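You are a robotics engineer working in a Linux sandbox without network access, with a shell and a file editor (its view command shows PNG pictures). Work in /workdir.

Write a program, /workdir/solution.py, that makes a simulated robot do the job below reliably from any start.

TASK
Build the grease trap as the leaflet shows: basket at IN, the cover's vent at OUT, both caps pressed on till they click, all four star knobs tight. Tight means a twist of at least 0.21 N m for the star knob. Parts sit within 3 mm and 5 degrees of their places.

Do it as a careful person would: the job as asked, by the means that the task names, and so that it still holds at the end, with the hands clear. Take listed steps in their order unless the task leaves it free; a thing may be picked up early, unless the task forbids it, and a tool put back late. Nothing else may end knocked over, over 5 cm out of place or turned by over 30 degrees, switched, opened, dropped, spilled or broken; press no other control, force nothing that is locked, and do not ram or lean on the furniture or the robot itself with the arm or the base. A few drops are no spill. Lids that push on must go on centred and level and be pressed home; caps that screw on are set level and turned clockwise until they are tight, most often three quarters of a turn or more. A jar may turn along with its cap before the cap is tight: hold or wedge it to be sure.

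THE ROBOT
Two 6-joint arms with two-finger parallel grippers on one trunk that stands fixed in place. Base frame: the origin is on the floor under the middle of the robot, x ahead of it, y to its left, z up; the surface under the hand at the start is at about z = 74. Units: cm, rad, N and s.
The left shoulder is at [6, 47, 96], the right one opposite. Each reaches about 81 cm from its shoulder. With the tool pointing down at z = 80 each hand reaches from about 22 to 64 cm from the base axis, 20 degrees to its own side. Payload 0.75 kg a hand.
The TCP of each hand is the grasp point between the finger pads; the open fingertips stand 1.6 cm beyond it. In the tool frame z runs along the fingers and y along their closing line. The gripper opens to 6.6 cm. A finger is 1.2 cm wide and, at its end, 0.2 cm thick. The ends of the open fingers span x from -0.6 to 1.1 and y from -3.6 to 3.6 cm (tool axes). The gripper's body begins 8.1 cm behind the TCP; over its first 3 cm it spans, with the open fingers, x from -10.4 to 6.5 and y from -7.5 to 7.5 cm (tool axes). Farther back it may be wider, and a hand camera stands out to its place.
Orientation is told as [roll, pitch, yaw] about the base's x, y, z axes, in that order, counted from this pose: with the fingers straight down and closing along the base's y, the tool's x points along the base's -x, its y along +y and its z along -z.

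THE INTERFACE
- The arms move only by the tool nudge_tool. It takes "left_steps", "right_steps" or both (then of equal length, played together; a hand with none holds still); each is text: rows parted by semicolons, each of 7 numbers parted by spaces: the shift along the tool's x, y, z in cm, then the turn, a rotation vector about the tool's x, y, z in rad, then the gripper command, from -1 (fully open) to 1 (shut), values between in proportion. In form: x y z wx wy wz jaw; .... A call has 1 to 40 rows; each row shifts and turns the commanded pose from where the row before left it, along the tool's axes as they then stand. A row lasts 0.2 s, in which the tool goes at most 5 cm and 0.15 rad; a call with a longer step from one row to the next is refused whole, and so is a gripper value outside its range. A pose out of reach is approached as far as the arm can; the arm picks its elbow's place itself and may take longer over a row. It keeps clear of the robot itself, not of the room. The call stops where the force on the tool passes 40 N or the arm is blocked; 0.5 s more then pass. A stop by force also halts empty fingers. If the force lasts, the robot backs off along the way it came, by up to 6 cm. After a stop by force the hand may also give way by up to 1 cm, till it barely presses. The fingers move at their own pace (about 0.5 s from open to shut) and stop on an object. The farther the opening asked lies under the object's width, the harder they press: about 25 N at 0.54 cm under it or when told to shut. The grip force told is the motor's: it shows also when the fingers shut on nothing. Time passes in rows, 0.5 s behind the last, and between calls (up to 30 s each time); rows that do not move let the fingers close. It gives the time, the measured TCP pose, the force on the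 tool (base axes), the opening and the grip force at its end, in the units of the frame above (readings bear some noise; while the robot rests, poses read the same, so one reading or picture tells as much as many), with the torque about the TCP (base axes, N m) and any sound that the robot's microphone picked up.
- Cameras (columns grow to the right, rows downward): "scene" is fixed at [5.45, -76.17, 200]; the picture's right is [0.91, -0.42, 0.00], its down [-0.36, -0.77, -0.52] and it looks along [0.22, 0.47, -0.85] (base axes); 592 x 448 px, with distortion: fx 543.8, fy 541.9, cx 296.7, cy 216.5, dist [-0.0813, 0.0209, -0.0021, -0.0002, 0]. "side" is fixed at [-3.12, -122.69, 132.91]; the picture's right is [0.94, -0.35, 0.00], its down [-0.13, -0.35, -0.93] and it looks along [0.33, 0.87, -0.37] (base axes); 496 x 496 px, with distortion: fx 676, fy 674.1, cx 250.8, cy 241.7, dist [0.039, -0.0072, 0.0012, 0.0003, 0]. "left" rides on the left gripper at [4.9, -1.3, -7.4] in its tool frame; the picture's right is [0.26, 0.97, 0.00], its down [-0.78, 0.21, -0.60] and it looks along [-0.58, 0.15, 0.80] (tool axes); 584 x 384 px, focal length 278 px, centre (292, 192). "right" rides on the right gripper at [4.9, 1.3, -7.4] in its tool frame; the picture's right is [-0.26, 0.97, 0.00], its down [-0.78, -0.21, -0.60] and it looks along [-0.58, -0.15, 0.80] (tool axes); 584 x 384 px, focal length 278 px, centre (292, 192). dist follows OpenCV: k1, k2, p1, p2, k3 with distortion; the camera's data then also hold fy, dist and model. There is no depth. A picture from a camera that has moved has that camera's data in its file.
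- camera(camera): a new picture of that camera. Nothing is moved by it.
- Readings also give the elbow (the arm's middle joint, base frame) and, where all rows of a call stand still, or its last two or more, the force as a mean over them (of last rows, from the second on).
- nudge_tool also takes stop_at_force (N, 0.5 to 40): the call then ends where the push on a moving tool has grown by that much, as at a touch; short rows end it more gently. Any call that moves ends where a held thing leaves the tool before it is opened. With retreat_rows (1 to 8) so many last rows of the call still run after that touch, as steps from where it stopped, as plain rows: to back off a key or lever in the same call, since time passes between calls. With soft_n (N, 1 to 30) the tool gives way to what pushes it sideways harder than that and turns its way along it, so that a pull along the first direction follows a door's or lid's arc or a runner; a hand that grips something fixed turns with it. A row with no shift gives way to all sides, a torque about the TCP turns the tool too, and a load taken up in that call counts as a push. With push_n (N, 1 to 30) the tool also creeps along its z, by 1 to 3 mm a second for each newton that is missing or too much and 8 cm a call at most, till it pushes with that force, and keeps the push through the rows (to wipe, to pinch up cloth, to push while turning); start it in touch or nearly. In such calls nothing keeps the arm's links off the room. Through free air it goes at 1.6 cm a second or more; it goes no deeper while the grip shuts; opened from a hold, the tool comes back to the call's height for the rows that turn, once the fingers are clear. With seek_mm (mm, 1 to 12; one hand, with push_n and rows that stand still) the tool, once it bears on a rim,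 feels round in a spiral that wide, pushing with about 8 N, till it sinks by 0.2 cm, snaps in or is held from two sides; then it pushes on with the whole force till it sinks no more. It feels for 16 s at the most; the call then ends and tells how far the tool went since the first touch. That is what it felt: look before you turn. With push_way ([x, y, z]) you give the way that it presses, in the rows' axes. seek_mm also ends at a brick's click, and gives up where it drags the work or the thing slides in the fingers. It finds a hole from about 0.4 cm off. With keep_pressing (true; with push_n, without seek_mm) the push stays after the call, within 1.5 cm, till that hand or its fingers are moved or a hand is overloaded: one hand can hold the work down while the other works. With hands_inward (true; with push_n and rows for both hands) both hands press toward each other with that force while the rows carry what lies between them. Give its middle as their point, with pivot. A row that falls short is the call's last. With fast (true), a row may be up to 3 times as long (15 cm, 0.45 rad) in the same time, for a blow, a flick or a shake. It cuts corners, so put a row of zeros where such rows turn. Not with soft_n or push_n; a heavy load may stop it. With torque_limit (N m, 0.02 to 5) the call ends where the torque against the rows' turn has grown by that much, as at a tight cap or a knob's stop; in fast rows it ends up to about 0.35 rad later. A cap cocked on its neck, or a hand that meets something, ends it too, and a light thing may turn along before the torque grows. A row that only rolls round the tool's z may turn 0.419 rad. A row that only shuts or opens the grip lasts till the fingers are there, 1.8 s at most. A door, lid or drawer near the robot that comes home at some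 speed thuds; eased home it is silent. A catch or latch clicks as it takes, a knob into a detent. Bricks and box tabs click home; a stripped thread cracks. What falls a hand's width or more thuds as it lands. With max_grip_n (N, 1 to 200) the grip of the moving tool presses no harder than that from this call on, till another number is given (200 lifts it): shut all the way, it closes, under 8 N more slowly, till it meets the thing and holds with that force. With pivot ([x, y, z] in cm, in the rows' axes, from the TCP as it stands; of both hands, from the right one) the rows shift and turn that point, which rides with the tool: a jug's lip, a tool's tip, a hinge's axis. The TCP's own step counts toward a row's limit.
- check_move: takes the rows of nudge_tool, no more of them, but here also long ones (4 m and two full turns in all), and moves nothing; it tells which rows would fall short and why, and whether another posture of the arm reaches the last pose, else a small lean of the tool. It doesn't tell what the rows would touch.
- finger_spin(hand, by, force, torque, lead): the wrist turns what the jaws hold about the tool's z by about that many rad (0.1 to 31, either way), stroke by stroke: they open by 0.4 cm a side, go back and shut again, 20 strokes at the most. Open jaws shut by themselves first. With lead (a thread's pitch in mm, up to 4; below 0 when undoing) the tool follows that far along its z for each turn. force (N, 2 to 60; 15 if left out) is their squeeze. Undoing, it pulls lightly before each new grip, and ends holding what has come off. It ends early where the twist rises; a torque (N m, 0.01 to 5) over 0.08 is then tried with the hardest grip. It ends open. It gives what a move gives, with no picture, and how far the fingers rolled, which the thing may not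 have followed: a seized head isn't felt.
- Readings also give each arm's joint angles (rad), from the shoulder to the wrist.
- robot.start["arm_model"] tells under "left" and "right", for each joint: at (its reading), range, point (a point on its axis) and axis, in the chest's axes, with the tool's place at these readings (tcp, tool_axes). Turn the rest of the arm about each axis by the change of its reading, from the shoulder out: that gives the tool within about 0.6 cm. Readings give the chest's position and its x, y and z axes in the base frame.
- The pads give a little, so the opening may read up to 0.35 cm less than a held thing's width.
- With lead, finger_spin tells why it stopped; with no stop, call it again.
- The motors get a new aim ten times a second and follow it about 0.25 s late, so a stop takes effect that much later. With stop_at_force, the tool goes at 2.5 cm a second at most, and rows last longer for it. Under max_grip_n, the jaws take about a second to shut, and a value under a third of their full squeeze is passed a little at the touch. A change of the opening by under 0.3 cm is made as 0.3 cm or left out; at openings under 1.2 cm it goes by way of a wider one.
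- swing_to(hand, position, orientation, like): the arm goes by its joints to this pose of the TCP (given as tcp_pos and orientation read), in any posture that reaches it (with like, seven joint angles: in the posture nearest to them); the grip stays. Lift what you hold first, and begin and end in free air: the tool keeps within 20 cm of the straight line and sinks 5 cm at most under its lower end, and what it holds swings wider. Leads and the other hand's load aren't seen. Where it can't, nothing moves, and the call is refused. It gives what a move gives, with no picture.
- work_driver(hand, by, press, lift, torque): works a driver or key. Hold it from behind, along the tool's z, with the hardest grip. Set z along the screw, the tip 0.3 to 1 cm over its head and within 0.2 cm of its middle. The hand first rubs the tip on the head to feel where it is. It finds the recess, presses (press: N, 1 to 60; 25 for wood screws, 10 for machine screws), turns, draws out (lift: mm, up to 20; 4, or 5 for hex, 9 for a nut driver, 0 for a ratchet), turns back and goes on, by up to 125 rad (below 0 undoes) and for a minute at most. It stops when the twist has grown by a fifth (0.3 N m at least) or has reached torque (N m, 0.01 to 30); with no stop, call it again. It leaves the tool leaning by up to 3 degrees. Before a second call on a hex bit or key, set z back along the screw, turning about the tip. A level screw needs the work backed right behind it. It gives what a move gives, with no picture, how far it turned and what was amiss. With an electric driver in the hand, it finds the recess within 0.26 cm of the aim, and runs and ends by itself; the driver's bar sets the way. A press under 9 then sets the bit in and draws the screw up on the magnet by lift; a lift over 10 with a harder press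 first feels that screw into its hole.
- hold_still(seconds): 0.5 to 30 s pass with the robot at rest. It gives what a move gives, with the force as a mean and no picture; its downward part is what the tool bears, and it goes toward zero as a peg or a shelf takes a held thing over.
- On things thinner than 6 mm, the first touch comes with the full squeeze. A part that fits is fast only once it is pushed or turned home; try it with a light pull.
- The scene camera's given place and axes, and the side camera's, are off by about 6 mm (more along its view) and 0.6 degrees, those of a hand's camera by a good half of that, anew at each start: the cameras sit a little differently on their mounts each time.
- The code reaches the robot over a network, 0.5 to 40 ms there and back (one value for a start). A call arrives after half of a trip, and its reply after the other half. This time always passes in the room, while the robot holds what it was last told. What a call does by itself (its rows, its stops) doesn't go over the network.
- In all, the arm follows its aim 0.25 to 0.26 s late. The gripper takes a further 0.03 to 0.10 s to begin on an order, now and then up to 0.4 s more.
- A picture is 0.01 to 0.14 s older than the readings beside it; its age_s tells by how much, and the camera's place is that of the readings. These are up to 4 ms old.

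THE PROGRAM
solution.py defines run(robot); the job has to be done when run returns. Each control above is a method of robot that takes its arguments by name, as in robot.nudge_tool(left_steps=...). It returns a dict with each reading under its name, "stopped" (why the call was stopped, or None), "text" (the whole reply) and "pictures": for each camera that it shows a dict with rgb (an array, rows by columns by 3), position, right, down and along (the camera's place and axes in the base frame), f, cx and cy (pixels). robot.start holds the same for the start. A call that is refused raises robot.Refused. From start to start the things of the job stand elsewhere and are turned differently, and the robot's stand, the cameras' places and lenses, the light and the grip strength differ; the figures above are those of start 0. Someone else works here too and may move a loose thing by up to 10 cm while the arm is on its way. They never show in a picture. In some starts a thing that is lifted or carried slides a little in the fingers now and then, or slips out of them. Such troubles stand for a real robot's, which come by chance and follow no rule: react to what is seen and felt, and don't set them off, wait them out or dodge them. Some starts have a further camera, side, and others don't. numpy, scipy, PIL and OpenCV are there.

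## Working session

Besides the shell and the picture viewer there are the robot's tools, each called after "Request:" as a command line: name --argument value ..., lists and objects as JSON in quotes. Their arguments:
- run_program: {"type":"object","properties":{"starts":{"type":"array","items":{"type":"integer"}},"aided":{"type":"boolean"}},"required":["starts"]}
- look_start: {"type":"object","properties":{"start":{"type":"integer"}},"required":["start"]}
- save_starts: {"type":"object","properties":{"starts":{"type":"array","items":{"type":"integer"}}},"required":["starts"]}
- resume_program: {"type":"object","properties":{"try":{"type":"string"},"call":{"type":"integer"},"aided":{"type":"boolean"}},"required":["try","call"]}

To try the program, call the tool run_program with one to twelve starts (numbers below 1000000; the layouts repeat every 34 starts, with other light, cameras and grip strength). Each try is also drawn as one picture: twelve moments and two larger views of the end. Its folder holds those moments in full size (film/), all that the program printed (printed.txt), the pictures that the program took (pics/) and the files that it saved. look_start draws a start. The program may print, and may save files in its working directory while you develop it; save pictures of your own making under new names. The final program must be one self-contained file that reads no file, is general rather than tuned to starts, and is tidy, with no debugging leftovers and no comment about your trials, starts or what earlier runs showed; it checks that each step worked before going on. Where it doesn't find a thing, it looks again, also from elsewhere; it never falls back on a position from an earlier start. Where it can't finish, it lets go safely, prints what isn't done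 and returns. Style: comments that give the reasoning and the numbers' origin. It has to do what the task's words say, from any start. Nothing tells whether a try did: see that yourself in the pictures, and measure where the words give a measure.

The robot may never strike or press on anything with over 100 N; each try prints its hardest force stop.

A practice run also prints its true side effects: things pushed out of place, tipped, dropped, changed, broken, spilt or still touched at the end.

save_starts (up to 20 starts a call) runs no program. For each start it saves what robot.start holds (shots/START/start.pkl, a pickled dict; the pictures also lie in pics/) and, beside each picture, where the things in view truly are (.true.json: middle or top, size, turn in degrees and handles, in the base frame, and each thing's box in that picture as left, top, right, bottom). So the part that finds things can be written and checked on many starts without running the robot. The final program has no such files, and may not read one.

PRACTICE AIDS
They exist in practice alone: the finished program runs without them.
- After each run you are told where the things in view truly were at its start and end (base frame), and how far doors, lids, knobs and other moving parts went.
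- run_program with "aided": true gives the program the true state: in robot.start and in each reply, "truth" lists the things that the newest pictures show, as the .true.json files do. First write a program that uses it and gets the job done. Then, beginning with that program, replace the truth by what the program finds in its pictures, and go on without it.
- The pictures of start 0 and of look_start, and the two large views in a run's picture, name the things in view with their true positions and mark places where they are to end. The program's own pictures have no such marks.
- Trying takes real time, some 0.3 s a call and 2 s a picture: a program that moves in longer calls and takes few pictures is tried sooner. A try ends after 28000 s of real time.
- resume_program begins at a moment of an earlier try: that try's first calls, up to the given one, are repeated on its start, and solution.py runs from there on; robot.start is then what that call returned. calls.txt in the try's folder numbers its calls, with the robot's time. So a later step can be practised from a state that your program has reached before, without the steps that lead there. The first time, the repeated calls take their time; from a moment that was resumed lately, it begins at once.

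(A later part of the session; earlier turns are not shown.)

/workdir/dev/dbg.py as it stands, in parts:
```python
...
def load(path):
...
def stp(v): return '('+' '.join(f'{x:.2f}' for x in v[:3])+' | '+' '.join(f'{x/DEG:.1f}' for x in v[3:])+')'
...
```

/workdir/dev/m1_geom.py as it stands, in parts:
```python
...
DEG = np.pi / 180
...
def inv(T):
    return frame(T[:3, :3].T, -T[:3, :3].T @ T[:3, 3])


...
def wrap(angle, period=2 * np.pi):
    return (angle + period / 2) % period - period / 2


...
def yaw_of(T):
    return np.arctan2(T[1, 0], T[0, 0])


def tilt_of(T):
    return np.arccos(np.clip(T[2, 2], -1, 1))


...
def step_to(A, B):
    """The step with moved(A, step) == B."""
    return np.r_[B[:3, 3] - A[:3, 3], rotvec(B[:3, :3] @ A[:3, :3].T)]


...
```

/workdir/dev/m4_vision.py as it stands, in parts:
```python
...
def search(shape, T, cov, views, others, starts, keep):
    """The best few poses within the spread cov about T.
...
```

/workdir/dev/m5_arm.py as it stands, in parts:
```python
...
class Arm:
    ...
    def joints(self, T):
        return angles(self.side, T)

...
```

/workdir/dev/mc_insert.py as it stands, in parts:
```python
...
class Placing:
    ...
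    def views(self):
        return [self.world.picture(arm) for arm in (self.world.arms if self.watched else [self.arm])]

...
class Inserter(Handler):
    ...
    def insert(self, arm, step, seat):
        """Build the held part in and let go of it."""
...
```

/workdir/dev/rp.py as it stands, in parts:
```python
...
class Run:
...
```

View /workdir/tmp/a.png

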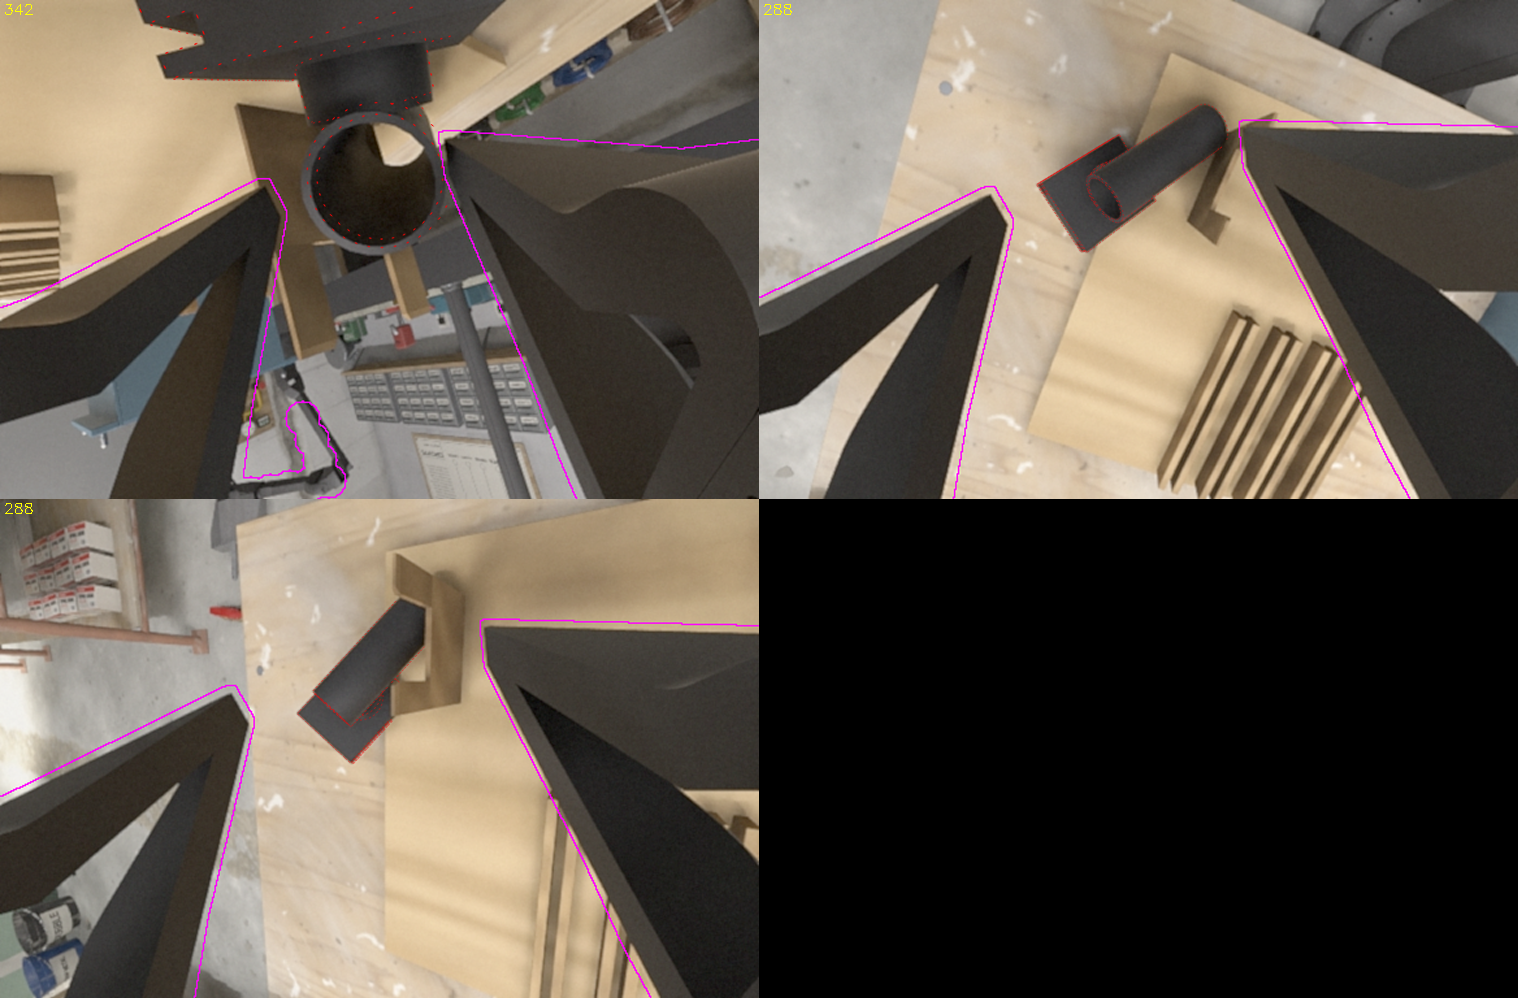

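```bash
cd /workdir; ls runs/035_start107 | head -30; sed -n 325,332p runs/035_start107/calls.txt | cut -c1-400; cat > tmp/t50.py <<'E'
import re,glob,numpy as np
for d in sorted(glob.glob('/workdir/runs/035*')):
    step=None; rows={}
    for l in open(d+'/out.txt'):
        m=re.search(r'=== WORK (\d+)',l)
        if m: step=int(m[1])
        m=re.search(r'sight \((\S+) (\S+) (\S+) y\S+ t\S+\) -> \((\S+) (\S+) (\S+) ',l)
        if m:
            v=np.array(m.groups(),float); rows.setdefault(step,[]).append(v[3:]-v[:3])
    print(d[-8:],' | '.join(f'{s}:'+' '.join('%d,%d'%(100*r[0],100*r[1]) for r in rs[1:4]) for s,rs in rows.items()))
E
python tmp/t50.py
```

```text
calls.txt
ck_103.pkl
ck_125.pkl
ck_139.pkl
ck_161.pkl
ck_174.pkl
ck_196.pkl
ck_207.pkl
ck_229.pkl
ck_240.pkl
ck_262.pkl
ck_272.pkl
ck_291.pkl
ck_319.pkl
ck_369.pkl
ck_384.pkl
ck_394.pkl
ck_417.pkl
ck_428.pkl
ck_451.pkl
ck_464.pkl
ck_478.pkl
ck_529.pkl
ck_53.pkl
ck_570.pkl
ck_610.pkl
ck_618.pkl
ck_626.pkl
ck_634.pkl
film
325 684.4 s camera
326 687.1 s nudge_tool
327 687.1 s camera
328 687.1 s camera
329 688.8 s nudge_tool
330 689.7 s nudge_tool
331 690.6 s nudge_tool
332 691.5 s nudge_tool
start104 0:1,0 0,-6 | 1:0,7 0,5 | 2:0,9 2,18 | 3:7,0 -4,8 | 4:-6,18 0,30 | 5:2,-1 17,39 | 6:3,17 1,17 | 7:3,2 | 8:0,0 | 9:8,-4 1,-4 9,-1 | 10:3,-2 -1,6 3,9 | 11:0,-2 -2,0 8,2 | 12:-2,3 -6,1 0,3 | 13:4,-3
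start105 0:4,-6 6,-3 | 1:15,-6 8,11 | 2:12,-1 0,4 | 3:10,-4 3,12 -52,-20 | 4:6,1 14,10 | 5:-89,6 3,53 43,-7 | 6:3,-2 2,-4 | 7:-10,0 | 8:-6,4
start106 0:-4,-3 -1,-4 | 1:4,10 4,12 | 2:6,0 5,9 | 3:1,12 0,10 | 4:-12,8 -9,13 | 5:2,-1 4,-8 | 6:-4,-12 -11,-1 | 7:-3,1 | 8:0,1 | 9:1,2 -6,-5 -4,-15 | 10:-1,-1 -8,-2 -6,-4 | 11:-4,0 0,3 -3,-1 | 12:1,1 -3,0 -10,7 | 13:1,11
start107 0:5,-5 1,1 | 1:-8,6 8,13 | 2:-6,15 2,12 | 3:6,-1 1,2 | 4:-20,17 -5,20 | 5:3,-4 0,7 | 6:15,-15 26,-7 10,-17 | 7:-1,-7 | 8:3,0
start108 
start109 0:-1,-8 -3,-4 | 1:0,16 -1,6 | 2:3,14 0,13 | 3:-5,5 0,14 | 4:0,6 -4,-127 3,3 | 5:0,-3 -2,9
start110 0:-3,-3 0,-10 | 1:1,15 10,126 2,14 | 2:3,7 -3,-81 5,3 | 3:-3,11 1,4 | 4:4,1 -5,9 | 5:0,-17 -45,-31 4,-14 | 6:-9,6 -6,3 | 7:-4,-4 | 8:4,-1 | 9:1,0 0,2 0,-1 | 10:1,-1 0,1 0,-1
start111 0:3,3 4,1 | 1:2,0 0,16 | 2:-3,6 -5,5 | 3:-1,0 -3,11 | 4:-1,4 -8,0 | 5:-2,4 -6,9 | 6:15,13 43,6
```

```bash
cd /workdir; awk '$1+0>=425 && $1+0<=470' runs/035_start106/out.txt | cut -c1-200 | grep -v -e held -e CK; awk '$1+0>=690 && $1+0<=1010' runs/035_start106/out.txt | grep -e SCREW -e wrenched -e screwed -e "knob (" -e STOP | cut -c1-130 | awk 'NR<=45'
```

```text
425  rec tank True (46.76 3.76 74.50 y164.2 t0.2) E[1.33 0.15 0.4 ] Y164 T0
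426  take right tank 45
431   took 0.29 lean 8 E[1.34 0.35 0.34] Y164 T0
433   release (0.62 -1.29 0.02 y5.8 t0.1) [-5.4 -9.3  0.5] 0.38
435  take right outlet tee 403
444   took 1.01 lean 48 E[1.49 0.13 0.23] Y-114 T58
445  insert right lean 23
448  RECOVER False
455  rec tank True (46.77 3.76 74.48 y164.3 t0.2) E[1.34 0.15 0.38] Y164 T0
455 === WORK 6 outlet tee
455  insert right lean 23
462   sight (-0.52 0.80 11.99 y-0.4 t1.9) -> (-0.58 0.88 11.97 y-0.0 t2.0) E[1.26 0.36 0.13] Y164 T2 | tank (46.81 3.96 74.42 y164.2 t0.3) E[1.38 0.36 0.32] Y164 T0 [ 6.7 11.5  1.8]
465   sight (0.12 0.02 7.37 y0.4 t0.2) -> (0.07 -0.10 7.37 y0.3 t0.2) E[1.36 0.29 0.14] Y164 T0 | tank (46.85 4.01 74.42 y164.2 t0.3) E[1.42 0.39 0.32] Y164 T0 [-0.6  0.9  1.9]
469   before (0.02 0.04 6.92 y0.5 t0.5)
692    knob (-10.00 -8.90 13.99 y23.4 t0.0) [([33.1, -1.5, 88.9], -48.0)] tank (45.93 5.73 74.29 y-11.3 t0.2)
702    knob (-10.00 -8.90 13.88 y-94.9 t0.0) [([33.1, -1.1, 88.8], 12.0)] tank (46.02 5.89 74.30 y-12.1 t0.2)
710    knob (-10.00 -8.90 13.81 y-94.6 t0.0) [([33.1, -1.1, 88.7], 73.0)] tank (46.03 5.91 74.29 y-12.1 t0.2)
719    knob (-10.00 -8.90 13.72 y-93.2 t0.0) [([33.1, -1.1, 88.6], 134.0)] tank (46.04 5.88 74.30 y-12.2 t0.1)
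728    knob (-10.00 -8.90 13.65 y-95.1 t0.0) [([33.1, -1.2, 88.6], -168.0)] tank (46.04 5.86 74.29 y-12.1 t0.2)
736    knob (-10.00 -8.90 13.55 y-94.1 t0.0) [([33.1, -1.0, 88.5], -107.0)] tank (46.04 5.95 74.31 y-12.3 t0.2)
745    knob (-10.00 -8.90 13.47 y-94.2 t0.0) [([33.1, -1.0, 88.4], -47.0)] tank (46.05 5.95 74.28 y-12.4 t0.1)
754    knob (-10.00 -8.90 13.39 y-95.1 t0.0) [([33.1, -1.1, 88.3], 12.0)] tank (46.05 5.92 74.30 y-12.3 t0.1)
759    STOP nudge_tool stopped in row 7 (right hand): the torque grew by the amount asked; the commanded pose is now the measured 
762    knob (-10.00 -8.90 13.39 y164.6 t0.0) [([33.1, -1.1, 88.3], -28.0)] tank (46.01 5.91 74.30 y-12.4 t0.1)
777    knob (-10.00 -8.90 13.36 y-145.8 t0.0) [([33.1, -1.0, 88.3], -39.0)] tank (46.04 5.96 74.31 y-12.4 t0.2)
777   wrenched 0.21
789    knob (-10.00 -8.90 13.36 y-147.5 t0.0) [([33.1, -1.1, 88.3], -40.0)] tank (46.03 5.94 74.31 y-12.2 t0.2)
789   wrenched 0.17
801    knob (-10.00 -8.90 13.36 y-148.8 t0.0) [([33.1, -1.1, 88.3], -41.0)] tank (46.04 5.91 74.31 y-12.1 t0.2)
801   wrenched 0.19
812    knob (-10.00 -8.90 13.36 y-150.2 t0.0) [([33.1, -1.1, 88.3], -43.0)] tank (46.07 5.93 74.30 y-12.3 t0.2)
812   wrenched 0.22
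824    knob (-10.00 -8.90 13.35 y-151.3 t0.0) [([33.1, -1.0, 88.3], -44.0)] tank (46.07 5.94 74.31 y-12.3 t0.1)
824   wrenched 0.21
836    knob (-10.00 -8.90 13.35 y-152.5 t0.0) [([33.1, -1.1, 88.3], -45.0)] tank (46.07 5.92 74.34 y-12.2 t0.2)
836   wrenched 0.21
844 === SCREW right range 325
848    knob (-10.00 -8.90 13.39 y-152.4 t0.0) [([33.1, -1.1, 88.3], -45.0)] tank (46.03 5.90 74.30 y-12.2 t0.2)
852    STOP nudge_tool stopped in row 5 (right hand): the torque grew by the amount asked; the commanded pose is now the measured 
855    knob (-10.00 -8.90 13.34 y-155.5 t0.0) [([33.1, -1.0, 88.3], -48.0)] tank (46.05 5.95 74.32 y-12.3 t0.1)
867    knob (-10.00 -8.90 13.34 y-156.5 t0.0) [([33.0, -0.8, 88.3], -50.0)] tank (46.05 6.03 74.33 y-12.8 t0.2)
867   wrenched 0.19
879    knob (-10.00 -8.90 13.35 y-157.3 t0.0) [([33.0, -0.8, 88.3], -51.0)] tank (46.07 6.08 74.34 y-12.9 t0.2)
879   wrenched 0.19
891    knob (-10.00 -8.90 13.35 y-157.9 t0.0) [([33.0, -0.6, 88.3], -52.0)] tank (46.10 6.12 74.31 y-13.2 t0.1)
891   wrenched 0.17
903    knob (-10.00 -8.90 13.34 y-158.8 t0.0) [([33.0, -0.7, 88.3], -52.0)] tank (46.07 6.09 74.32 y-13.0 t0.2)
903   wrenched 0.20
916    knob (-10.00 -8.90 13.34 y-159.4 t0.0) [([33.0, -0.8, 88.3], -53.0)] tank (46.08 6.03 74.32 y-12.7 t0.2)
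916   wrenched 0.17
929    knob (-10.00 -8.90 13.35 y-160.2 t0.0) [([33.0, -1.0, 88.3], -53.0)] tank (46.01 5.98 74.31 y-12.3 t0.1)
929   wrenched 0.16
937 === SCREW right range 325
941    knob (-10.00 -8.90 13.39 y-159.9 t0.0) [([33.0, -1.0, 88.3], -53.0)] tank (46.01 5.94 74.31 y-12.5 t0.2)
946    STOP nudge_tool stopped in row 3 (right hand): the torque grew by the amount asked; the commanded pose is now the measured 
949    knob (-10.00 -8.90 13.37 y-160.2 t0.0) [([33.0, -0.9, 88.3], -53.0)] tank (46.04 6.03 74.31 y-12.7 t0.2)
960    knob (-10.00 -8.90 13.35 y-160.9 t0.0) [([33.0, -0.7, 88.3], -54.0)] tank (46.03 6.08 74.33 y-12.8 t0.2)
960   wrenched 0.17
973    knob (-10.00 -8.90 13.35 y-161.8 t0.0) [([33.0, -0.7, 88.3], -55.0)] tank (46.03 6.17 74.32 y-12.9 t0.1)
```

```bash
cd /workdir; cat > tmp/t51.py <<'E'
import re,glob,sys
for d in sorted(glob.glob('/workdir/runs/'+sys.argv[1]+'*')):
    print('##',d[-8:]); cur=None; fr=[]
    for l in open(d+'/out.txt'):
        if 'SCREW' in l: print(l.strip()); fr=[]
        if re.search(r' wrench$',l.strip()): cur=[]
        m=re.search(r'twist (\S+) (\S+)',l)
        if m: (cur if cur is not None else fr).append(m[1][1:]+('/'+m[2] if cur is not None else ''))
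        m=re.search(r'knob \(.*\[\(\[.*\], (\S+)\)\]',l)
        if m: yaw=m[1]
        if 'wrenched' in l:
            if fr: print('  fr',' '.join(fr)); fr=[]
            print('  ',l.split()[-1],yaw,' '.join(cur)); cur=None
E
python tmp/t51.py 035_start106 | cut -c1-170 | head -70
```

```text
## start106
688 === SCREW right range 325
  fr .07 .08 .11 .09 .10 .09 .09
   0.21 -39.0 .23/2.83 .26/2.83 .30/2.83 .30/2.85 .26/2.85 .27/2.85 .18/2.82
   0.17 -40.0 .26/2.85 .26/2.85 .18/2.85 .23/2.83 .18/2.82
   0.19 -41.0 .30/2.85 .27/2.85 .25/2.85 .23/2.83 .17/2.8
   0.22 -43.0 .32/2.85 .30/2.85 .18/2.85 .19/2.83 .25/2.82
   0.21 -44.0 .31/2.85 .29/2.85 .26/2.85 .19/2.82 .13/2.8
   0.21 -45.0 .33/2.85 .26/2.85 .23/2.85 .27/2.83 .17/2.8
844 === SCREW right range 325
   0.19 -50.0 .35/2.85 .30/2.85 .23/2.85 .21/2.83 .20/2.82
   0.19 -51.0 .35/2.85 .29/2.85 .27/2.85 .23/2.83 .20/2.8
   0.17 -52.0 .30/2.85 .31/2.85 .23/2.85 .16/2.83 .15/2.8
   0.20 -52.0 .34/2.85 .32/2.85 .27/2.85 .19/2.83 .19/2.8
   0.17 -53.0 .29/2.85 .30/2.85 .20/2.85 .15/2.83 .19/2.8
   0.16 -53.0 .30/2.85 .28/2.85 .25/2.85 .17/2.82 .13/2.8
937 === SCREW right range 325
   0.17 -54.0 .31/2.85 .29/2.85 .28/2.85 .20/2.83 .15/2.8
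   0.17 -55.0 .33/2.85 .26/2.85 .28/2.85 .23/2.83 .13/2.8
   0.17 -56.0 .31/2.85 .28/2.85 .24/2.85 .20/2.82 .23/2.8
   0.20 -56.0 .38/2.85 .29/2.85 .27/2.85 .21/2.83 .04/2.8
   0.29 -60.0 .26/2.85 .29/2.85 .23/2.85 .21/2.83 .19/2.8 .10/2.75 .25/2.74 .37/2.74 .41/2.75 .42/2.77 .40/2.78 .32/2.82 .21/2.8
1052 === SCREW left range 325
  fr .11 .04 .07 .11 .06 .06 .11
   0.37 130.0 .16/2.82 .07/2.78 .16/2.74 .26/2.74 .47/2.74 .41/2.74
1227 === SCREW left range 325
  fr .10 .08 .10 .07 .08 .11 .09
   0.32 -133.0 .24/2.72 .34/2.72 .33/2.72 .35/2.72 .35/2.74 .38/2.74 .43/2.74
1363 === SCREW right range 325
  fr .08 .08 .10 .08 .07 .08 .07
   0.34 -19.0 .26/2.72 .27/2.72 .30/2.72 .36/2.72 .38/2.72 .46/2.74
```

```bash
cd /workdir; export OMP_NUM_THREADS=1; python dev/rp.py 035_start106 1.5 2 762.1 789.1; awk '$1+0>=754 && $1+0<=790' runs/035_start106/out.txt | cut -c1-150; sed -n 759,767p runs/035_start106/calls.txt | cut -c1-200
```

```text
762 0 register tank23 1 ('(46.00 5.90 74.30 y-12.4 t0.1)', np.float64(0.73), 37)
762 1 see star knob 1 ('(34.36 -0.62 87.72 y152.3 t0.1)', np.float64(0.74), 121)
762 2 see star knob 1 ('(34.36 -0.62 87.72 y152.3 t0.1)', np.float64(0.74), 121)
762 3 see star knob 1 ('(34.22 -0.61 87.87 y-159.9 t0.1)', np.float64(0.14), 118)
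789 0 register tank23 1 ('(46.04 5.96 74.31 y-12.2 t0.2)', np.float64(0.83), 35)
789 1 see star knob 1 ('(34.40 -0.62 87.70 y-159.8 t0.0)', np.float64(0.72), 119)
789 2 see star knob 1 ('(34.40 -0.62 87.70 y-159.7 t0.0)', np.float64(0.72), 119)
789 3 see star knob 1 ('(34.60 -0.62 87.70 y-148.0 t0.2)', np.float64(0.15), 120)
754    knob (-10.00 -8.90 13.39 y-95.1 t0.0) [([33.1, -1.1, 88.3], 12.0)] tank (46.05 5.92 74.30 y-12.3 t0.1)
759    STOP nudge_tool stopped in row 7 (right hand): the torque grew by the amount asked; the commanded pose is now the measured one
762    knob (-10.00 -8.90 13.39 y164.6 t0.0) [([33.1, -1.1, 88.3], -28.0)] tank (46.01 5.91 74.30 y-12.4 t0.1)
762   wrench
768    twist 0.23 2.83 q6 -2.63
769    twist 0.26 2.83 q6 -2.57
770    twist 0.30 2.83 q6 -2.51
771    twist 0.30 2.85 q6 -2.45
772    twist 0.26 2.85 q6 -2.39
773    twist 0.27 2.85 q6 -2.33
774    twist 0.18 2.82 q6 -2.27
777    knob (-10.00 -8.90 13.36 y-145.8 t0.0) [([33.1, -1.0, 88.3], -39.0)] tank (46.04 5.96 74.31 y-12.4 t0.2)
777   wrenched 0.21
777   wrench
782    twist 0.26 2.85 q6 -2.45
783    twist 0.26 2.85 q6 -2.38
784    twist 0.18 2.85 q6 -2.32
785    twist 0.23 2.83 q6 -2.26
786    twist 0.18 2.82 q6 -2.20
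789    knob (-10.00 -8.90 13.36 y-147.5 t0.0) [([33.1, -1.1, 88.3], -40.0)] tank (46.03 5.94 74.31 y-12.2 t0.2)
789   wrenched 0.17
789   wrench
759 1670.7 s nudge_tool
760 1671.8 s nudge_tool
761 1674.5 s nudge_tool
762 1674.5 s camera
763 1675.5 s nudge_tool
764 1676.4 s nudge_tool
765 1677.3 s nudge_tool
766 1678.9 s nudge_tool
767 1680.0 s nudge_tool
```

View /workdir/tmp/a.png

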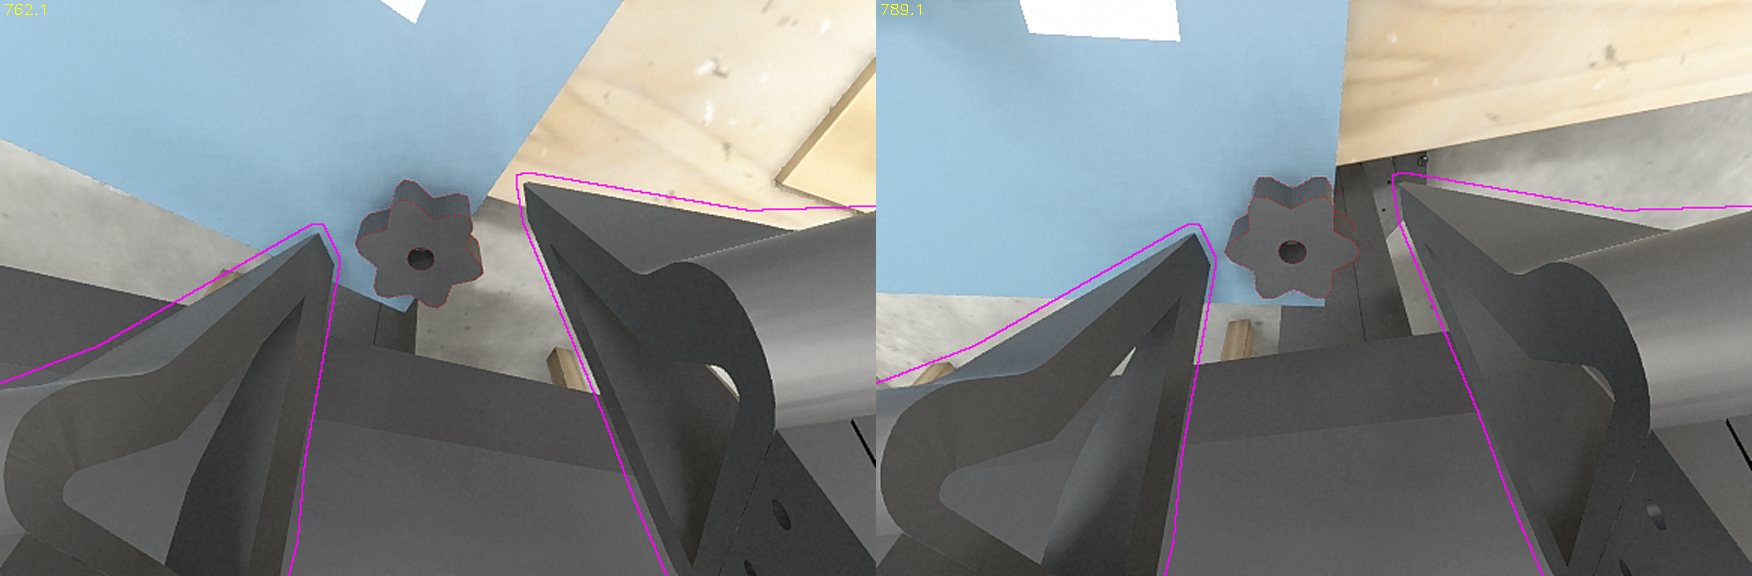

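```bash
cd /workdir; export OMP_NUM_THREADS=1; cat > tmp/t52.py <<'E'
import sys; sys.path.insert(0,'/workdir/dev')
from rp import *
import dbg
R=Run('035_start106'); w=dbg.load(R.d+'/ck_688.pkl')
print(w.right.offsets/DEG, w.left.offsets/DEG)
for a in w.arms: print(stp(step_to(a.told_mount,a.mount)))
last=0
for f in R.fits:
    if f.by=='see' and f.res and f.res[1]>0.4 and f.n!=last:
        last=f.n
        arm=w.right if not 1040<f.n<1300 else w.left
        tool=f.views[0][1]@inv(arm.mount); k=inv(tool)@f.res[0]
        if f.n<830 or f.n>980: print(f.n,arm.name,k[:3,3],'yaw %.1f'%(wrap(yaw_of(k),LOBE)/DEG),'tilt %.1f'%(180-tilt_of(k)/DEG),(arm.joints(tool)-arm.offsets)[3:])
E
python tmp/t52.py | awk 'NR<20 || NR%3==0'; grep -h LAB runs/03[346]*/out.txt | cut -c1-150 | head -24
```

```text
[-0.2  -0.09 -0.17  0.9  -3.75  0.52] [-1.9  -0.24 -0.37  3.82 -1.46  3.36]
(0.15 -0.07 -0.10 | -0.1 -0.1 -0.3)
(0.34 0.27 -0.24 | 0.1 -0.2 -0.3)
692 right [-0.1  -0.41  4.56] yaw 0.2 tilt 1.0 [-0.03  1.55 -2.35]
702 right [-0.15 -0.34  1.81] yaw 0.9 tilt 0.3 [-0.02  1.5  -2.38]
710 right [ 0.25 -0.3   1.74] yaw -0.6 tilt 0.6 [-0.01  1.5  -2.35]
719 right [-0.28  0.    2.3 ] yaw -1.6 tilt 0.7 [-0.02  1.5  -2.36]
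728 right [-0.04  0.    2.34] yaw 0.4 tilt 0.2 [-0.02  1.5  -2.36]
736 right [-0.2  -0.17  2.28] yaw -0.4 tilt 0.4 [-0.02  1.5  -2.36]
745 right [ 0.01 -0.3   2.04] yaw -1.3 tilt 0.4 [-0.02  1.49 -2.34]
754 right [-0.15  0.15  2.67] yaw 0.7 tilt 0.8 [-0.02  1.5  -2.36]
762 right [ 0.08 -0.09  2.15] yaw 0.2 tilt 0.1 [-0.02  1.5  -2.69]
777 right [ 0.18 -0.23  2.11] yaw -13.0 tilt 0.1 [-0.02  1.49 -2.28]
789 right [ 0.36 -0.13  2.06] yaw -15.3 tilt 0.7 [-0.01  1.5  -2.21]
801 right [ 0.28 -0.03  2.17] yaw -15.5 tilt 0.3 [-0.01  1.5  -2.19]
812 right [ 0.36 -0.05  2.23] yaw -15.3 tilt 0.6 [-0.01  1.5  -2.17]
824 right [ 0.09 -0.23  2.03] yaw -15.8 tilt 0.4 [-0.01  1.5  -2.14]
984 right [0.17 0.11 2.09] yaw -15.8 tilt 0.3 [-0.01  1.5  -1.93]
997 right [ 0.05 -0.2   2.03] yaw -16.5 tilt 0.5 [-0.02  1.52 -1.91]
1055 left [-0.01  0.02  4.79] yaw -0.4 tilt 0.1 [-0.07  1.28  1.88]
1076 left [0.08 0.2  2.23] yaw -1.0 tilt 0.1 [-0.06  1.2   2.43]
1098 left [0.   0.25 2.47] yaw 0.9 tilt 0.6 [-0.06  1.19  2.45]
1125 left [ 0.35 -0.16  2.18] yaw -14.1 tilt 0.6 [-0.07  1.2   2.72]
1247 left [-0.13 -0.15  2.03] yaw -0.2 tilt 0.4 [-0.07  1.48  2.39]
1269 left [-0.   -0.06  2.22] yaw -0.3 tilt 0.2 [-0.07  1.48  2.39]
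1289 left [ 0.08 -0.    2.19] yaw -0.7 tilt 0.1 [-0.07  1.46  1.8 ]
1375 right [ 0.23 -0.13  1.67] yaw -0.3 tilt 0.5 [-0.02  1.36 -2.35]
1398 right [-0.04  0.23  2.41] yaw 0.0 tilt 0.5 [-0.02  1.37 -2.34]
1420 right [-0.03 -0.03  2.65] yaw -0.2 tilt 0.6 [-0.03  1.37 -2.34]
261 LAB 0 2.35 2.71 0.28/2.74 0.41/2.74 0.38/2.76 0.31/2.78 0.31/2.81 0.24/2.76 0.14/2.71 0.24/2.66 0.32/2.66 tank turned -0.1
279 LAB 0.38 1.95 2.74 0.36/2.74 0.38/2.76 0.43/2.81 0.39/2.83 0.33/2.83 0.25/2.86 0.23/2.83 0.20/2.83 0.17/2.81 tank turned 0.3
297 LAB 0.2 1.95 2.71 0.45/2.74 0.44/2.76 0.34/2.78 0.39/2.81 0.29/2.83 0.36/2.83 0.28/2.78 0.13/2.74 0.31/2.69 tank turned 0.3
314 LAB 0.55 1.95 2.71 0.45/2.74 0.47/2.74 0.46/2.76 0.42/2.78 0.36/2.81 0.37/2.83 0.21/2.83 0.08/2.76 0.15/2.71 tank turned -1.0
331 LAB 0 1.95 2.71 0.33/2.71 0.40/2.74 0.34/2.76 0.42/2.78 0.24/2.76 0.21/2.71 0.23/2.66 0.19/2.64 0.22/2.62 tank turned -0.2
348 LAB 0.38 2.35 2.74 0.48/2.74 0.36/2.78 0.38/2.81 0.31/2.83 0.30/2.83 0.23/2.86 0.22/2.83 0.23/2.83 0.16/2.78 tank turned 0.2
366 LAB 0.38 1.95 2.74 0.39/2.74 0.36/2.78 0.35/2.81 0.33/2.83 0.33/2.83 0.30/2.86 0.25/2.83 0.03/2.81 0.16/2.76 tank turned -1.5
247 LAB 0 2.35 2.7 0.35/2.74 0.45/2.74 0.38/2.74 0.24/2.74 0.28/2.70 0.13/2.63 0.22/2.59 0.25/2.55 tank turned -0.1
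266 LAB 0.38 1.95 2.74 0.47/2.74 0.51/2.74 0.49/2.74 0.54/2.74 0.57/2.74 0.50/2.77 0.48/2.81 0.46/2.81 0.37/2.81 tank turned -4.6
285 LAB 0.2 1.95 2.7 0.48/2.74 0.46/2.74 0.43/2.77 0.46/2.77 0.39/2.77 0.19/2.77 0.16/2.74 0.23/2.70 0.28/2.66 tank turned -1.9
303 LAB 0.55 1.95 2.74 0.53/2.74 0.55/2.74 0.49/2.77 0.47/2.77 0.45/2.81 0.43/2.81 0.34/2.85 0.31/2.85 0.24/2.81 tank turned -2.9
320 LAB 0 1.95 2.7 0.38/2.74 0.43/2.74 0.32/2.70 0.31/2.70 0.16/2.63 0.22/2.59 0.28/2.55 tank turned -0.5
339 LAB 0.38 2.35 2.74 0.52/2.74 0.55/2.74 0.52/2.77 0.43/2.81 0.40/2.81 0.38/2.85 0.35/2.85 0.32/2.85 0.30/2.81 tank turned -2.4
360 LAB 0.38 1.95 2.7 0.58/2.74 0.59/2.74 0.51/2.77 0.45/2.77 0.45/2.81 0.40/2.81 0.15/2.81 0.17/2.77 0.23/2.74 tank turned -2.9
224 LAB 0 2.35 2.7 0.32/2.73 0.52/2.73 0.57/2.75 0.44/2.78 0.49/2.78 0.26/2.78 0.30/2.73 0.37/2.67 0.33/2.67 tank turned -0.1
241 LAB 0.38 1.95 2.73 0.56/2.73 0.56/2.73 0.60/2.75 0.55/2.78 0.49/2.81 0.50/2.83 0.41/2.83 0.38/2.83 0.24/2.83 tank turned -1.2
259 LAB 0.2 1.95 2.7 0.41/2.73 0.54/2.73 0.53/2.78 0.50/2.78 0.46/2.81 0.46/2.81 0.21/2.81 0.31/2.78 0.27/2.73 tank turned -1.6
276 LAB 0.55 1.95 2.7 0.59/2.73 0.52/2.73 0.59/2.73 0.56/2.75 0.52/2.78 0.49/2.81 0.49/2.81 0.29/2.81 0.20/2.75 tank turned -3.2
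293 LAB 0 1.95 2.7 0.46/2.73 0.50/2.73 0.45/2.75 0.42/2.75 0.47/2.73 0.42/2.70 0.33/2.65 0.37/2.62 0.36/2.59 tank turned -1.3
310 LAB 0.38 2.35 2.73 0.52/2.73 0.55/2.73 0.55/2.75 0.58/2.78 0.42/2.81 0.50/2.83 0.42/2.83 0.35/2.83 0.33/2.83 tank turned -2.2
327 LAB 0.38 1.95 2.73 0.55/2.73 0.53/2.73 0.55/2.75 0.52/2.78 0.54/2.81 0.50/2.83 0.43/2.83 0.40/2.83 0.34/2.83 tank turned -2.5
```

```bash
cd /workdir; sed -i "s|m\[1\]\[1:\]+('/'+m\[2\] if cur is not None else '')|m[1][1:]+'/'+m[2]|" tmp/t51.py; python tmp/t51.py 035_start106 | grep -e fr -e SCREW| cut -c1-170; python tmp/t51.py 035_start104 | cut -c1-170;  python tmp/t51.py 035_start110 | cut -c1-170; python tmp/t51.py 036 | cut -c1-170
```

```text
688 === SCREW right range 325
  fr .07/2.78 .08/2.72 .11/2.82 .09/2.83 .10/2.72 .09/2.83 .09/2.83
844 === SCREW right range 325
937 === SCREW right range 325
1052 === SCREW left range 325
  fr .11/2.82 .04/2.82 .07/2.72 .11/2.82 .06/2.82 .06/2.72 .11/2.82
1227 === SCREW left range 325
  fr .10/2.82 .08/2.72 .10/2.83 .07/2.78 .08/2.72 .11/2.74 .09/2.83
1363 === SCREW right range 325
  fr .08/2.72 .08/2.82 .10/2.83 .08/2.72 .07/2.82 .08/2.8 .07/2.72
## start104
454 === SCREW right range 325
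  fr .08/2.73 .05/2.82 .12/2.82 .11/2.73 .10/2.82 .11/2.79 .08/2.73
   0.34 -28.0 .30/2.73 .32/2.73 .31/2.73 .33/2.73 .46/2.73 .42/2.73
573 === SCREW left range 325
  fr .10/2.73 .05/2.73 .10/2.79 .04/2.73 .06/2.79 .10/2.82 .11/2.73
   0.33 72.0 .23/2.73 .30/2.73 .32/2.73 .32/2.73 .39/2.73 .48/2.73
723 === SCREW left range 325
  fr .09/2.73 .03/2.73 .10/2.79 .05/2.73 .09/2.76 .09/2.82 .11/2.73
   0.31 -67.0 .12/2.82 .12/2.79 .16/2.73 .22/2.73 .24/2.73 .34/2.73 .38/2.73 .41/2.73 .40/2.73
847 === SCREW right range 325
  fr .09/2.82 .12/2.82 .07/2.73 .11/2.73 .10/2.82 .08/2.73 .08/2.76
   0.33 50.0 .16/2.82 .01/2.76 .15/2.73 .23/2.73 .21/2.73 .33/2.73 .31/2.73 .34/2.73 .44/2.73 .40/2.73
## start110
537 === SCREW right range 325
  fr .09/2.78 .12/2.83 .13/2.73 .11/2.83 .10/2.81 .11/2.73 .10/2.78
   0.31 -134.0 .21/2.81 .17/2.78 .25/2.73 .32/2.73 .44/2.73 .40/2.73
657 === SCREW left range 325
  fr .12/2.81 .09/2.81 .08/2.73 .09/2.81 .07/2.83 .10/2.73 .12/2.78
   0.31 129.0 .15/2.81 .16/2.78 .20/2.75 .33/2.73 .37/2.73 .40/2.73 .41/2.73
## 6_start2
```

```bash
cd /workdir; awk '$1+0>=305 && $1+0<=435' runs/035_start106/out.txt | cut -c1-130 | grep -v -e held -e CK -e ease; ls runs/035_start106/*.png
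```

```text
305   confirm True 0.46 n322 (-13.02 0.11 6.17 y179.2 t0.9) E[1.59 0.37 0.09] Y-88 T0 | tank (41.33 -4.32 74.25 y93.1 t0.2) E[1.41
305 === WORK 6 outlet tee
309  rec outlet tee True (35.26 -55.62 75.79 y-113.2 t57.9) E[1.52 0.1  0.22] Y-114 T58
309  station (41.3,-4.3,93) -> (46.5,5.5,170)
315  rec tank True (41.25 -4.21 74.40 y92.9 t0.3) E[1.32 0.41 0.3 ] Y92 T0
316  take right tank 15
321   took 0.29 lean 16 E[1.21 0.23 0.24] Y92 T0
330  rec tank True (50.94 -3.35 74.55 y139.4 t0.4) E[1.3  0.46 0.45] Y139 T0
331  take right tank 45
338   took 0.29 lean 8 E[1.37 0.4  0.33] Y139 T0
348  rec tank True (46.95 1.76 74.48 y155.7 t0.2) E[1.32 0.25 0.38] Y155 T0
349  take right tank 45
353   took 0.29 lean 8 E[1.33 0.41 0.34] Y155 T0
363  rec tank True (46.58 3.91 74.50 y163.4 t0.2) E[1.36 0.2  0.4 ] Y163 T0
364  take right tank 45
368   took 0.29 lean 8 E[1.35 0.37 0.31] Y163 T0
377  rec tank True (46.60 3.85 74.50 y163.7 t0.2) E[1.38 0.16 0.4 ] Y163 T0
378  take right tank 45
385   took 0.29 lean 8 E[1.38 0.34 0.33] Y163 T0
394  rec tank True (46.63 3.81 74.47 y163.9 t0.2) E[1.31 0.2  0.37] Y163 T0
395  take right tank 45
401   took 0.29 lean 8 E[1.31 0.39 0.34] Y163 T0
410  rec tank True (46.72 3.78 74.45 y164.2 t0.3) E[1.38 0.16 0.35] Y164 T0
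411  take right tank 45
416   took 0.29 lean 8 E[1.35 0.35 0.32] Y164 T0
425  rec tank True (46.76 3.76 74.50 y164.2 t0.2) E[1.33 0.15 0.4 ] Y164 T0
426  take right tank 45
431   took 0.29 lean 8 E[1.34 0.35 0.34] Y164 T0
435  take right outlet tee 403
runs/035_start106/film.png
```

```bash
cd /workdir; export OMP_NUM_THREADS=1; awk '$1+0>=485 && $1+0<=545' runs/035_start107/out.txt | cut -c1-130 | grep -e rec -e release; python dev/rp.py 035_start107 1.2 2 502.0 514.0 524.0
```

```text
495   release (2.73 6.03 13.37 y-90.5 t0.8) [ 1.9 -1.8  9.4] 2.77
502  rec star knob False (27.41 1.99 87.53 y0.0 t0.0) E[-0.39  0.39  0.03] Y60 T0
514  rec star knob False (33.46 14.05 75.79 y-91.1 t104.3) E[  5.68  13.23 -12.71] Y60 T0
524  rec star knob True (33.10 14.10 75.98 y-105.7 t101.5) E[  5.32  13.28 -12.48] Y60 T0
529  rec closed tank True (33.46 -1.00 74.17 y90.4 t0.1) E[-0.46 -0.12 -0.  ] Y91 T0
534  rec star knob False (33.10 14.10 75.98 y-105.7 t101.5) E[  5.32  13.28 -12.48] Y60 T0
543  rec star knob False (27.40 16.36 75.80 y-97.7 t98.8) E[  0.39  14.85 -12.62] Y60 T0
502 0 recognise star knob 2 ('(27.44 1.62 87.50 y-0.1 t0.4)', np.float64(0.8), 209)
514 0 recognise star knob 2 ('(33.78 15.04 75.92 y-89.8 t96.5)', np.float64(0.27), 256)
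524 0 recognise star knob 2 ('(33.34 14.00 75.25 y-1.0 t90.3)', np.float64(0.17), 197)
```

View /workdir/tmp/a.png

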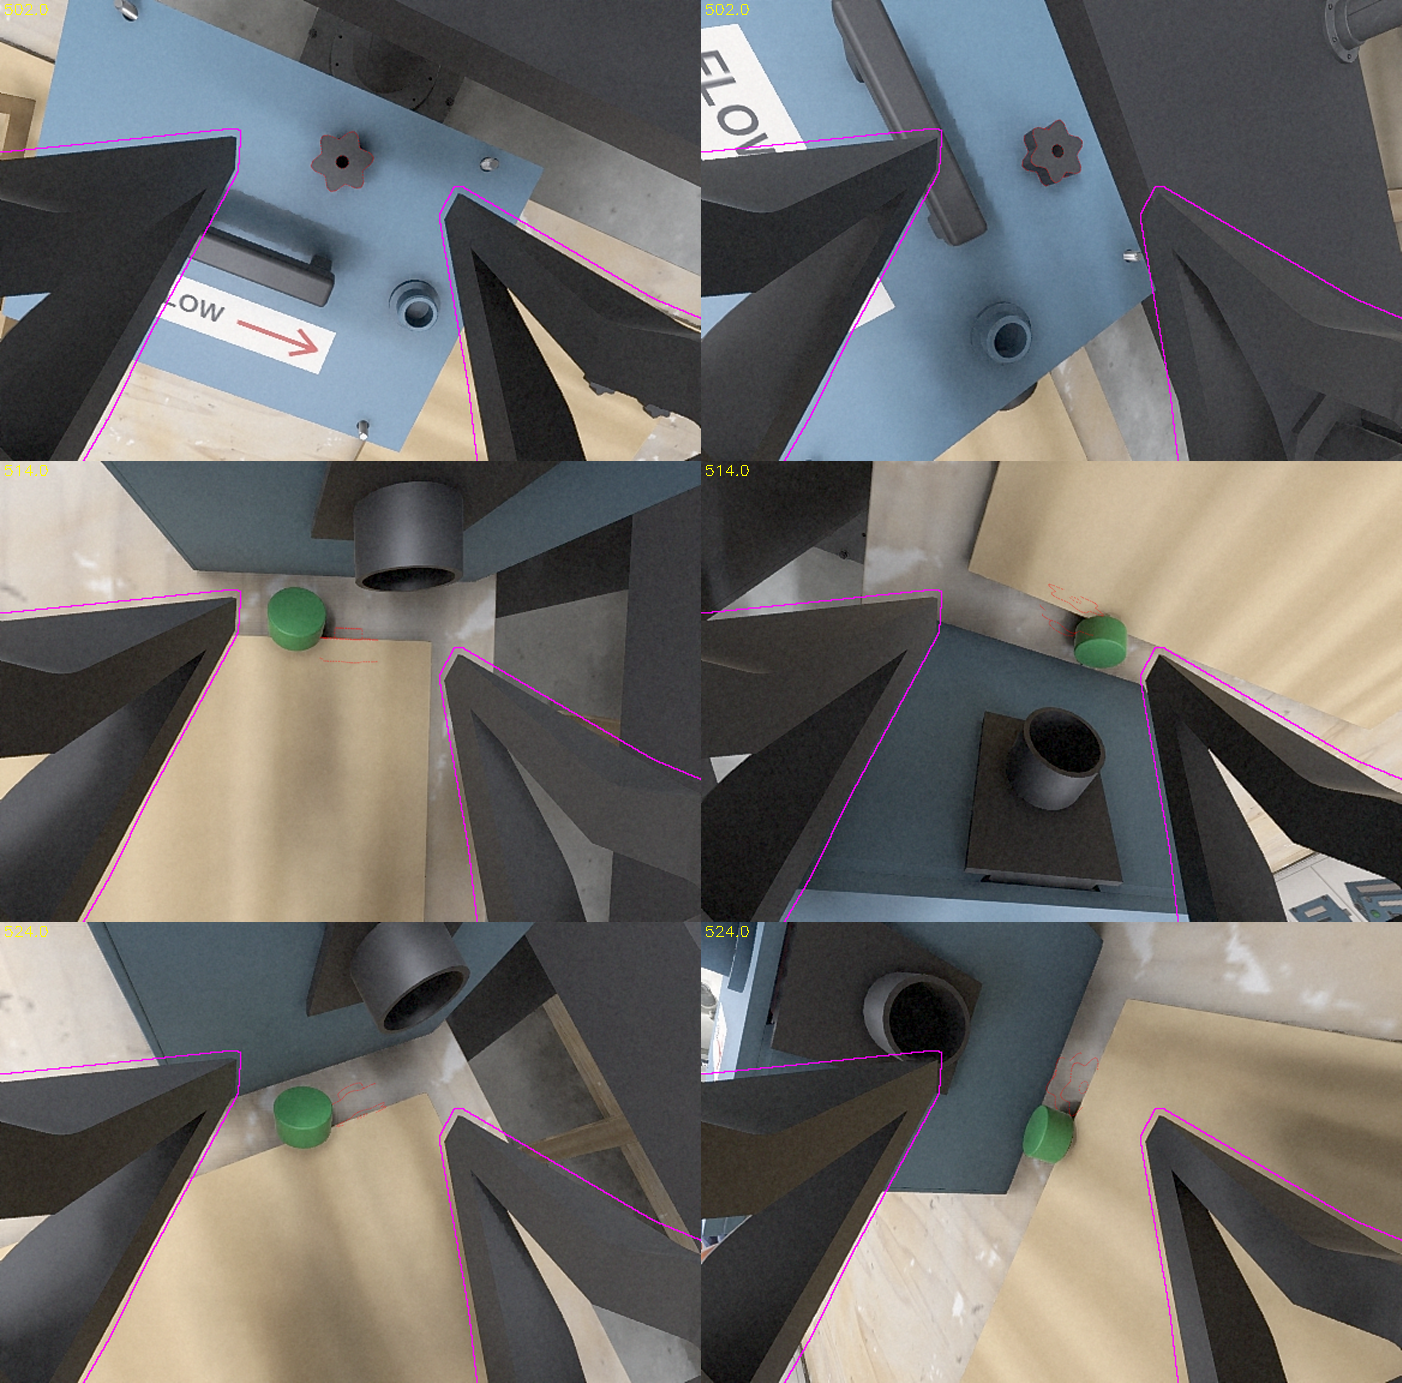

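```bash
cd /workdir; grep -l -e "no longer" -e "rec .* False" runs/*/out.txt | tr '\n' ' '; echo; grep -h -B1 -A6 "no longer" runs/032_start0/out.txt runs/033_start0/out.txt runs/034_start0/out.txt | grep -v CK | cut -c1-120 | head -30; cat runs/033_start0/printed.txt | head; ls runs/033_start0 | grep -v ck_; python - <<'E'
import json
d=json.load(open('/workdir/shots/0/pics/000_scene.true.json')) if __import__('os').path.exists('/workdir/shots/0/pics/000_scene.true.json') else None
print(d and [ (t['name'],t.get('centre') or t.get('top')) for t in (d['things'] if isinstance(d,dict) else d)])
E
```

```text
runs/024_start29/out.txt runs/025_start29/out.txt runs/027_start29/out.txt runs/028_start29/out.txt runs/029_start12/out.txt runs/031_start14/out.txt runs/032_start0/out.txt runs/032_start1/out.txt runs/032_start14/out.txt runs/035_start105/out.txt runs/035_start106/out.txt runs/035_start107/out.txt runs/035_start109/out.txt runs/035_start110/out.txt runs/035_start111/out.txt 
257    twist 0.11 0.0 q6 1.77
star knob: the tank is no longer where it was
260  RECOVER False
266  rec closed tank True (33.15 1.39 74.27 y-92.6 t0.1) E[-0.12 -0.21  0.1 ] Y-92 T0
266 === WORK 1 star knob
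266  strokes left range 325
266  station (33.1,1.4,-93) -> None
--
289  take left star knob 39
star knob: the star knob is no longer where it was
291  RECOVER False
295  rec closed tank True (33.26 1.48 74.26 y-94.0 t0.1) E[-0.11 -0.22  0.09] Y-94 T0
295 === WORK 2 star knob
299  rec star knob False (37.57 34.18 74.93 y59.9 t0.0) E[-1.33  8.58  0.13] Y173 T0
305  rec star knob True (38.86 25.33 74.86 y52.4 t0.0) E[-0.04 -0.27  0.06] Y173 T0
--
444    twist 0.12 0.0 q6 0.84
star knob: the tank is no longer where it was
447  RECOVER True
453  rec closed tank True (35.62 4.09 74.29 y-89.2 t0.3) E[-0.1  -0.2   0.12] Y-89 T0
453 === WORK 2 star knob
453  strokes right range 325
453  station (35.6,4.1,-89) -> (39.0,-2.0,170)
--
517    twist 0.09 0.0 q6 -1.59
star knob: the tank is no longer where it was
520  RECOVER False
526  rec closed tank True (36.76 -1.63 74.27 y163.3 t0.2) E[-0.12 -0.18  0.1 ] Y164 T0
526 === WORK 2 star knob
526  strokes right range 325
calls.txt
film
film.png
first_call
k.pkl
out.txt
pics
printed.txt
solution.py
[('grease trap tank', [42.5, -2.2, 81.2]), ('strainer basket', [53.1, -48.1, 80.6]), ('weir plate', [52.5, -23.4, 80.9]), ('scum plate', [52.5, -30.6, 80.9]), ('weir plate', [52.5, -27.0, 80.9]), ('scum plate', [52.5, -34.2, 80.9]), ('inlet pipe', [36.0, -25.9, 79.2]), ('outlet tee', [33.2, -47.0, 77.1]), ('grease trap cover', [50.5, 30.0, 76.8]), ('rodding cap', [32.8, 23.4, 75.9]), ('star knob', [36.5, 44.9, 74.9]), ('star knob', [28.2, 43.0, 75.1]), ('star knob', [37.5, 34.4, 75.6]), ('star knob', [31.3, 34.4, 75.6]), ('vent cap', [32.1, 17.9, 75.6]), ('lid board', [45.0, 30.0, 74.4])]
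```

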